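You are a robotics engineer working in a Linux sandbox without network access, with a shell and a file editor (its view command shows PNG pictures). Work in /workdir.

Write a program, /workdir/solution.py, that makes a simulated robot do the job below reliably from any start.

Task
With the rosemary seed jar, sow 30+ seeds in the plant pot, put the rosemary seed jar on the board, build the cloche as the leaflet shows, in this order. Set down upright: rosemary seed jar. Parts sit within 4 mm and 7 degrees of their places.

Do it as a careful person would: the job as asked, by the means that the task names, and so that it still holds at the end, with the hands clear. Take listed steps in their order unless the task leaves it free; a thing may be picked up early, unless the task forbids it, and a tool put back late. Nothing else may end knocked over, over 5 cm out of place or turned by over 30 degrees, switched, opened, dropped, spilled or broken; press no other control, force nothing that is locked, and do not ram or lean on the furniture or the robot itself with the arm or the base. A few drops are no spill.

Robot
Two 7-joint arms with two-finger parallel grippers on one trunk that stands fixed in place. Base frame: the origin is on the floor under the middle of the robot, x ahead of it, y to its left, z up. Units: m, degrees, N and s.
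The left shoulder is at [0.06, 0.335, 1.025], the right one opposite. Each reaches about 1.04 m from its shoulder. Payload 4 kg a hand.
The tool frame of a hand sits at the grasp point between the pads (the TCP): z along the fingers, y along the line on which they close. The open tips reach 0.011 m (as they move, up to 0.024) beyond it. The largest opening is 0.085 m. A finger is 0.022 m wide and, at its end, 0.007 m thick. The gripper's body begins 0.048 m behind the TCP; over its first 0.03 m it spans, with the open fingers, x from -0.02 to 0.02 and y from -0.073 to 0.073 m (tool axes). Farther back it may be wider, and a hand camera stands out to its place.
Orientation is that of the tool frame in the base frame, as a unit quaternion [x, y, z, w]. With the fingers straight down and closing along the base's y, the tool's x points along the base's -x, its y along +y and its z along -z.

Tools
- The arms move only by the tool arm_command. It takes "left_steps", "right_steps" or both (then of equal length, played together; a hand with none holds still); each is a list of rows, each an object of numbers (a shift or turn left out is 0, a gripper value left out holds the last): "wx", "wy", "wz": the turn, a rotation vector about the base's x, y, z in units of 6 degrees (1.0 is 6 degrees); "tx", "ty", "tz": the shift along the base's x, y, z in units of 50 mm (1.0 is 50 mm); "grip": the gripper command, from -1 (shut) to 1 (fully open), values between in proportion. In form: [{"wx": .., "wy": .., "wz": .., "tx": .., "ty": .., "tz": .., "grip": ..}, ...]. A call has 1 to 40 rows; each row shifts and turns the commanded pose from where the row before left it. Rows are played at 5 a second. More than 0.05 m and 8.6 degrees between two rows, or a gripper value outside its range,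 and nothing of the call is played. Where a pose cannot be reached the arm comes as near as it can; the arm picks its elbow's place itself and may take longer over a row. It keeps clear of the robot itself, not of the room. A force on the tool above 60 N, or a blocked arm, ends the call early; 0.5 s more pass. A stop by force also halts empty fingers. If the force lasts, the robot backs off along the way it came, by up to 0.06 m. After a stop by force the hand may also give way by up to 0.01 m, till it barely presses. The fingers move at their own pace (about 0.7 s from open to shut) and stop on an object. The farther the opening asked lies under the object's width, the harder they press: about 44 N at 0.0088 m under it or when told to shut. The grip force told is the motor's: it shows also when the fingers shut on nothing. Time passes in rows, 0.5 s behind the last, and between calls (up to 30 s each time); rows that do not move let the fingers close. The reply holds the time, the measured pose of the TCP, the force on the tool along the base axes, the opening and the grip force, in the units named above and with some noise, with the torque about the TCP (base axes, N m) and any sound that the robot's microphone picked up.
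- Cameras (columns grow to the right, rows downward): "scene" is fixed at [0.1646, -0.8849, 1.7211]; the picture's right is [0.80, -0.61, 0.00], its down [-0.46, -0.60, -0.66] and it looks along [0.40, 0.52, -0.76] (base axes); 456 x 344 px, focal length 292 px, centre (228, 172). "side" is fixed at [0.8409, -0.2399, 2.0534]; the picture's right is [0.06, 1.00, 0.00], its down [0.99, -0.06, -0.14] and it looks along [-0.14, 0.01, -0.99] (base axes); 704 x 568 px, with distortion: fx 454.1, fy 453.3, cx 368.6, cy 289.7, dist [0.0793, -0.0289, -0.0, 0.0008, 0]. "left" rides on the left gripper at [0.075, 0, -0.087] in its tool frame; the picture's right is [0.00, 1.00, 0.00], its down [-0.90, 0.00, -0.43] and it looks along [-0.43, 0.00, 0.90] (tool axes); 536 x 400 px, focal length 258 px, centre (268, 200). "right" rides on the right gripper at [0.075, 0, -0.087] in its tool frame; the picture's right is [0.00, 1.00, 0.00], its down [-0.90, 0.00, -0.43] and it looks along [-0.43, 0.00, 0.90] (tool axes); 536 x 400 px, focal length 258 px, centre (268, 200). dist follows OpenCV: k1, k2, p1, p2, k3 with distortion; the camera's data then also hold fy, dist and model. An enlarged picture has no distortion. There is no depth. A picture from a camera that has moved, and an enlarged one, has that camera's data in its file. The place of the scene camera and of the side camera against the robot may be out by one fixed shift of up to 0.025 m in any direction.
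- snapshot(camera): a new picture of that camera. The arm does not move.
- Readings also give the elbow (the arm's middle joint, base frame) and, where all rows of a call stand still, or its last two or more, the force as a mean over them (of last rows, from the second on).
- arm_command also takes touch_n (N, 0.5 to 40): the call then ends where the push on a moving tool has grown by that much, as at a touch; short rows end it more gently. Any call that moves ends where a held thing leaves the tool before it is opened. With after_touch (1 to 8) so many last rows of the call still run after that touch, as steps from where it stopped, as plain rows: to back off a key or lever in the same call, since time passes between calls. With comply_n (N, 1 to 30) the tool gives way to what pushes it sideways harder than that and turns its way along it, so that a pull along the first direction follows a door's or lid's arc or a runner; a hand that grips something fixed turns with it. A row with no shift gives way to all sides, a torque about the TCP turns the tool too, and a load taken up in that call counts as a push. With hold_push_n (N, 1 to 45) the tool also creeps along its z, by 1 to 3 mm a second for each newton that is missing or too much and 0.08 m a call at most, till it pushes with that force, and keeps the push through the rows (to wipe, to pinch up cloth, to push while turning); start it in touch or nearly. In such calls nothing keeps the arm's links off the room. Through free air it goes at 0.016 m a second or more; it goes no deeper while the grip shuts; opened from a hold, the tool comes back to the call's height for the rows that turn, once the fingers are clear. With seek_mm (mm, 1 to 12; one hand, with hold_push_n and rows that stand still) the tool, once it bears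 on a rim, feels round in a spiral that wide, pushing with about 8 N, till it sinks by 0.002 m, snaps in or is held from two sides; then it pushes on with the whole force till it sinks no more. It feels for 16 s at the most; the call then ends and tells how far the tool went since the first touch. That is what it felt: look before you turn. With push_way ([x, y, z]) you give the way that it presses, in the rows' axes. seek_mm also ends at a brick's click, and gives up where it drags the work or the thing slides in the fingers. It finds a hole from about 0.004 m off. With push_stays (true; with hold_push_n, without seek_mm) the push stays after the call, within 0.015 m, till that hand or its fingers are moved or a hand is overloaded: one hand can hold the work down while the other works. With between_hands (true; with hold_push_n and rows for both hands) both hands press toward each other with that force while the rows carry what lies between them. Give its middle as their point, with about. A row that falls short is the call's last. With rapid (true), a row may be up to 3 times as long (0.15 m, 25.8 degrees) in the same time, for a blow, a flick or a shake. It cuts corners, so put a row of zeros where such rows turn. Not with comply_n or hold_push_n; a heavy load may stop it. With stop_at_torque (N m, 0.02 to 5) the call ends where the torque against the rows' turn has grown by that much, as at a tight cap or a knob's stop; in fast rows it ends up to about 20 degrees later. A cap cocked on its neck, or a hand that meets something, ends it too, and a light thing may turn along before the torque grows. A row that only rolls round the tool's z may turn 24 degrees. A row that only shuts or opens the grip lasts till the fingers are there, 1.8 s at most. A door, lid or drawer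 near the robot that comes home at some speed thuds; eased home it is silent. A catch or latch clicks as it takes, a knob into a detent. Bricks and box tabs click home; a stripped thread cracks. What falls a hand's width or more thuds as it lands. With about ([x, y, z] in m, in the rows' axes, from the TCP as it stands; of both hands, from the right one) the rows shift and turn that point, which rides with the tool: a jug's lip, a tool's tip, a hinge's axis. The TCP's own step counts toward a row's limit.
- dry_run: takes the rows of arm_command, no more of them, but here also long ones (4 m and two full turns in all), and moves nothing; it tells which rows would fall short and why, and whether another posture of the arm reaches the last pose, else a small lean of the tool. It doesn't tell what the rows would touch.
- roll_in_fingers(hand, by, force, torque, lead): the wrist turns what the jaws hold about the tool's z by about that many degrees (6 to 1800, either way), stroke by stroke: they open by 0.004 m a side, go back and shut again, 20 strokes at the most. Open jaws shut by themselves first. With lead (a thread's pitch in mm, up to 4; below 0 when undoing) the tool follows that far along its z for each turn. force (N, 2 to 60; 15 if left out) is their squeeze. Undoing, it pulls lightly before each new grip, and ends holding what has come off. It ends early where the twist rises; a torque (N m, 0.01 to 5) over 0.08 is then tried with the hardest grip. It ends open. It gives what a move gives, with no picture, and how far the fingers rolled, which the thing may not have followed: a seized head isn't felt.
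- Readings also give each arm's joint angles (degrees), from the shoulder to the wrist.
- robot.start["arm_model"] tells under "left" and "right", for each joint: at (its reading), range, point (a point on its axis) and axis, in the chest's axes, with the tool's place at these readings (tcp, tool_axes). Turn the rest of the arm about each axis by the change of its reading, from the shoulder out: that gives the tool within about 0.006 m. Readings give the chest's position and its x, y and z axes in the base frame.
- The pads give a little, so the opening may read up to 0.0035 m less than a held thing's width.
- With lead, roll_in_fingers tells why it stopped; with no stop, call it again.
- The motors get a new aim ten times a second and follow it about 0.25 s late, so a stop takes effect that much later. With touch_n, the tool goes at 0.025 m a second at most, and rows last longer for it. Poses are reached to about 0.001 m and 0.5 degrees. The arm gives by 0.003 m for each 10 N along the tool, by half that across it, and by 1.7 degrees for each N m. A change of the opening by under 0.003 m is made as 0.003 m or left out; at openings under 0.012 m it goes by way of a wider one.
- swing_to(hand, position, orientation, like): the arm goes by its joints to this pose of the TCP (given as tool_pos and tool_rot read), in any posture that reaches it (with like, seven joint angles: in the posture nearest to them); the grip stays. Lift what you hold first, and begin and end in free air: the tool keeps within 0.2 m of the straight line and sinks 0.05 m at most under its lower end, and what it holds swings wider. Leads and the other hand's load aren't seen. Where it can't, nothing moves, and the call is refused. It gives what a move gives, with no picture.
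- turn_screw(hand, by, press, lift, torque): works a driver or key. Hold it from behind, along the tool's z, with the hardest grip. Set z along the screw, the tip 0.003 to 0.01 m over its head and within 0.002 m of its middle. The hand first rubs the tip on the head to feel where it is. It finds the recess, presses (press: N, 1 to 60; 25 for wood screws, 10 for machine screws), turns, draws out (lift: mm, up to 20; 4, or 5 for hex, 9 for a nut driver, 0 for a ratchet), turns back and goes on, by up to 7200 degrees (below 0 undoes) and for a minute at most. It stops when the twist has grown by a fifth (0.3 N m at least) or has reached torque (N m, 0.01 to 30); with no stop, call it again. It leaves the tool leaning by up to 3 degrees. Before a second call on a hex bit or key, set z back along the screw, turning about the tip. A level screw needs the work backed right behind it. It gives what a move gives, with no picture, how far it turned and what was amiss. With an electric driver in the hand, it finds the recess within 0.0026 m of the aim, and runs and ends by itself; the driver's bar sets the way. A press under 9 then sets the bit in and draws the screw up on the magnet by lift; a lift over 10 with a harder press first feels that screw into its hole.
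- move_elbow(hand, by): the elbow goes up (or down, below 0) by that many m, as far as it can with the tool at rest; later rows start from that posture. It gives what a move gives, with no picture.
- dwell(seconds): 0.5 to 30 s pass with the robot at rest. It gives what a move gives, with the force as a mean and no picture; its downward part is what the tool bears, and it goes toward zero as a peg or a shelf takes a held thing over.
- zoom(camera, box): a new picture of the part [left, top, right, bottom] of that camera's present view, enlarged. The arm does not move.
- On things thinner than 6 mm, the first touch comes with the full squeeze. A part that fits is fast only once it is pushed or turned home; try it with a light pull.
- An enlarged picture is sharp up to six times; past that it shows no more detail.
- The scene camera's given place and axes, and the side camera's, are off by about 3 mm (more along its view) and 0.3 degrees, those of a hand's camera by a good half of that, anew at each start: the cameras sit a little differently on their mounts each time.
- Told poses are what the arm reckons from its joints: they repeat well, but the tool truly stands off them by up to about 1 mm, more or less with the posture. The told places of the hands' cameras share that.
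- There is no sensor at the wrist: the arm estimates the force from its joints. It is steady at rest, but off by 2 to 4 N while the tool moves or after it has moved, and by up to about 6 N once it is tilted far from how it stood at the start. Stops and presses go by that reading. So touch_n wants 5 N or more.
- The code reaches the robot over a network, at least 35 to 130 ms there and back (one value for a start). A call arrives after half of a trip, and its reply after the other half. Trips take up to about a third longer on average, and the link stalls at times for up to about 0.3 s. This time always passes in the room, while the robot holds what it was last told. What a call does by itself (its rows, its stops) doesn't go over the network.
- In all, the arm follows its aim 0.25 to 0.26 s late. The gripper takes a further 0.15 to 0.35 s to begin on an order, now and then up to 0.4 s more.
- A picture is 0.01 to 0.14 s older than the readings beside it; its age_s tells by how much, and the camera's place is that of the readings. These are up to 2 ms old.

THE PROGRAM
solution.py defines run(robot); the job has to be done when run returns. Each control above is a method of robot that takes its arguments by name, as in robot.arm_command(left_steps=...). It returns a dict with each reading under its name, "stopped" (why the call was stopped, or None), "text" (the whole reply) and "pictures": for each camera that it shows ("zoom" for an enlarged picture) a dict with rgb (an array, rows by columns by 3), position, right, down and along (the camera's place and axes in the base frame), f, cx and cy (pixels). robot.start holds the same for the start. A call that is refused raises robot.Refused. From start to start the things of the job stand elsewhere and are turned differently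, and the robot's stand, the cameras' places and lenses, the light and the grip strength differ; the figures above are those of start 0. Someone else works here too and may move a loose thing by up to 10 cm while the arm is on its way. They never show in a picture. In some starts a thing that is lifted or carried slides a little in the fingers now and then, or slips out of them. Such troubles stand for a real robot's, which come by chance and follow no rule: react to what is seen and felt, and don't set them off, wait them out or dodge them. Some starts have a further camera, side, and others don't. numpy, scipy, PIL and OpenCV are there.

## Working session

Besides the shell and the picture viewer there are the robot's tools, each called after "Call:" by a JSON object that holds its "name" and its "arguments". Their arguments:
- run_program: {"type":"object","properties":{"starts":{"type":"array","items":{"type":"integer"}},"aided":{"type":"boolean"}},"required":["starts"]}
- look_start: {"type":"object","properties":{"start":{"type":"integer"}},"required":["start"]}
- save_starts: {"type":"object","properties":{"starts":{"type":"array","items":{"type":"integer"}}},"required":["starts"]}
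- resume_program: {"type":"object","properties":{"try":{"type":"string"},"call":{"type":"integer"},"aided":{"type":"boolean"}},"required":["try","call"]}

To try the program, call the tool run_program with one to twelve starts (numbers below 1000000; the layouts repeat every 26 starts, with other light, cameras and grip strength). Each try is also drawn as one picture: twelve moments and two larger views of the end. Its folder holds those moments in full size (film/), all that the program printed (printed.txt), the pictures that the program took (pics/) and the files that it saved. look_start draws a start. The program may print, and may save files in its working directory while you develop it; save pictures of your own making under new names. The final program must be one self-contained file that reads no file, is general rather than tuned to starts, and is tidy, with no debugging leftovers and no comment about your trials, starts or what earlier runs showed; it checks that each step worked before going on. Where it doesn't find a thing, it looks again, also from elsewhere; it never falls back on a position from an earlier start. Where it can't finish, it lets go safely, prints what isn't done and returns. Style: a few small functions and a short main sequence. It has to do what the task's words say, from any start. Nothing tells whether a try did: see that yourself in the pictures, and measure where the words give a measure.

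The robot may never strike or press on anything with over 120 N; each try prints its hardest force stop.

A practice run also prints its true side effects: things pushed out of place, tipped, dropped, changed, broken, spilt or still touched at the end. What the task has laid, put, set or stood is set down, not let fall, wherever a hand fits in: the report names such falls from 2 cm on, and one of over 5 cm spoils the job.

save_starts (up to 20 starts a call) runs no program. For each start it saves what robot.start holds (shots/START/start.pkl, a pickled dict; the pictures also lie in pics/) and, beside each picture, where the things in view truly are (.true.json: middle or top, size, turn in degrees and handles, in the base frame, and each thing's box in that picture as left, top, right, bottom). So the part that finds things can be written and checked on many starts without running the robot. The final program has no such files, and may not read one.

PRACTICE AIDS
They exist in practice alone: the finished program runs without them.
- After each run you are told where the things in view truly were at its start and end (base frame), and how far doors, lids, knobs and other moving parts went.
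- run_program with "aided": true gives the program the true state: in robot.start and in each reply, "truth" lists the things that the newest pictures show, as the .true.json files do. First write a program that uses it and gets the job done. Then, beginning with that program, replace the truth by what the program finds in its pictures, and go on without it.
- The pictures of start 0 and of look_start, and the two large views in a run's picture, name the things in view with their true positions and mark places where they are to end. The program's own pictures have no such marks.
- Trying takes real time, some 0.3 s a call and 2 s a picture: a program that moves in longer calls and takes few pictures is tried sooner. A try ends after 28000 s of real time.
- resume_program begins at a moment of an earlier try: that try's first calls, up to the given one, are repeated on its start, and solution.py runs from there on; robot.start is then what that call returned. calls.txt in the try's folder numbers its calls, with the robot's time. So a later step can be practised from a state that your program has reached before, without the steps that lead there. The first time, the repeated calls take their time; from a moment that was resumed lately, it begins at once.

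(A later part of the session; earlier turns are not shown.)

View /workdir/w/b.png

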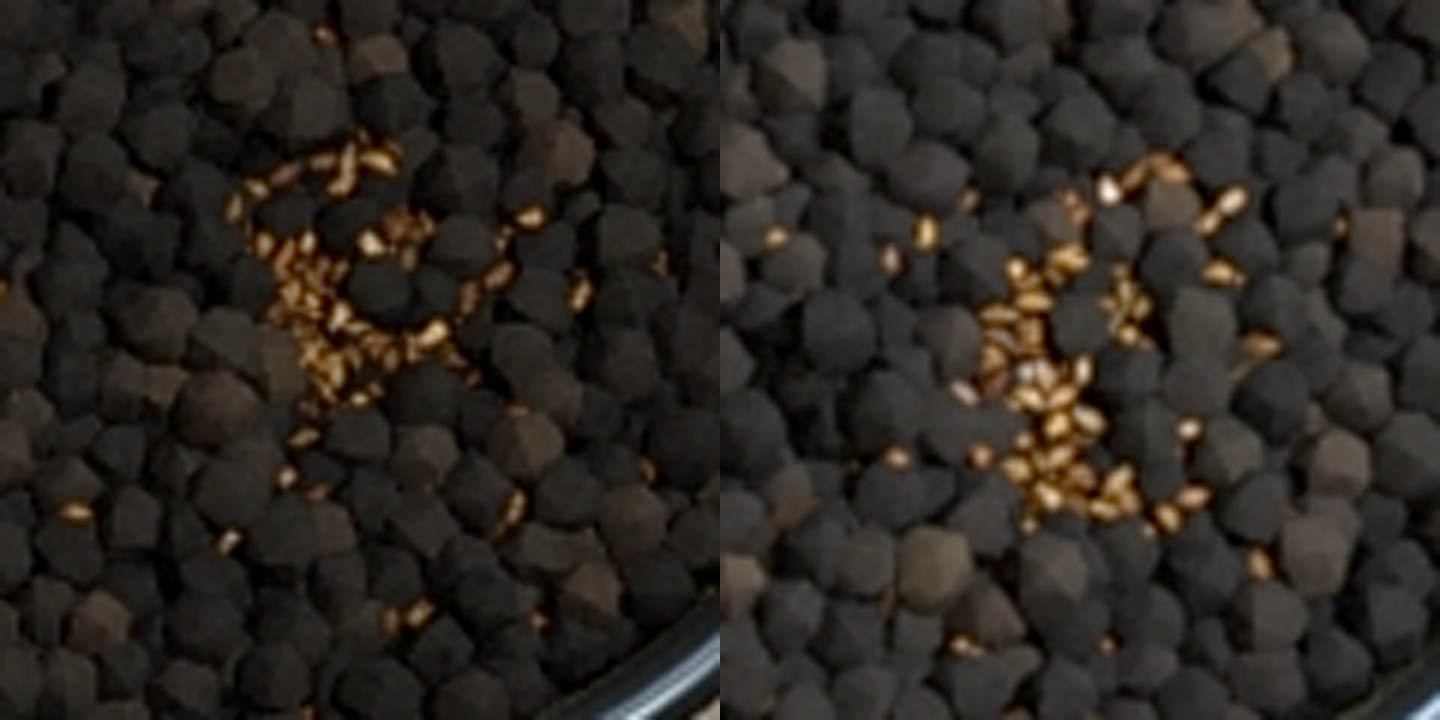

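View /workdir/w/c.png

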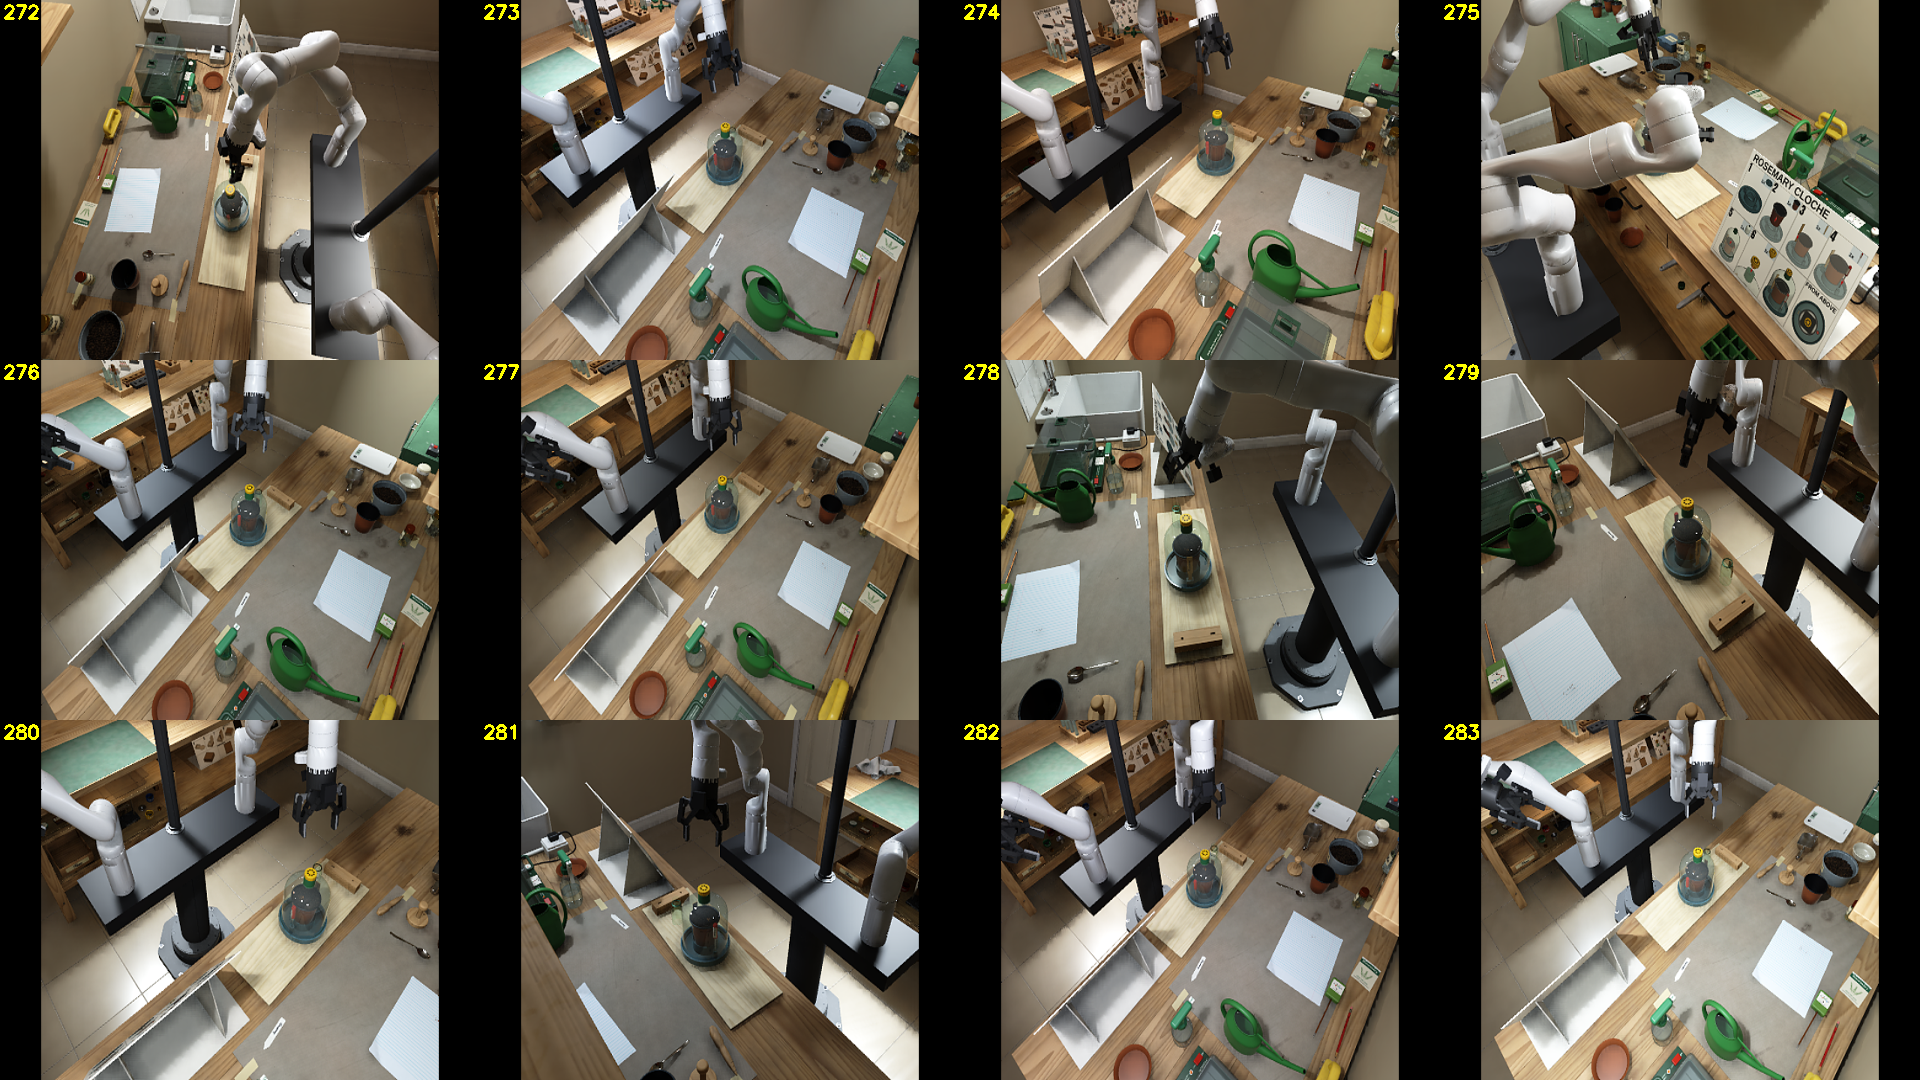

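View /workdir/w/o.png

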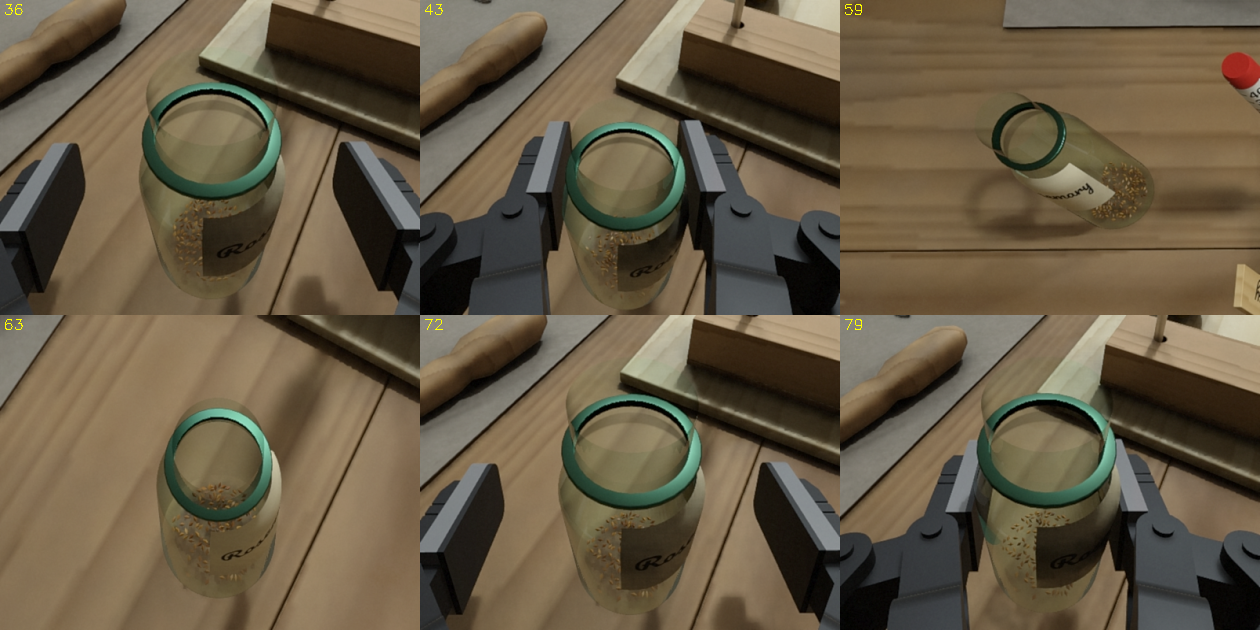

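```bash
cd /workdir && cmp solution.py runs/080_start283/solution.py && cmp solution.py runs/079_start260/solution.py && echo "same file as in both batches"; grep -n -E "open\(|pickle|truth|imwrite|np\.load" solution.py; cat runs/079_start*/printed.txt runs/080_start*/printed.txt | cut -c1-60 | sort | uniq -c; grep -l "not where" runs/079_start*/printed.txt runs/080_start*/printed.txt | wc -l
```

```text
same file as in both batches
     24 Done: the seeds are sown, the jar is on the board and the cl
      1 Setback: the arm cannot swing there (it found no way there; 
      4 Setback: the dome is not where it was.
      1 Setback: the jar has slipped.
      4 Setback: the plug is not where it was.
      2 Setback: the stake has slipped.
7
```

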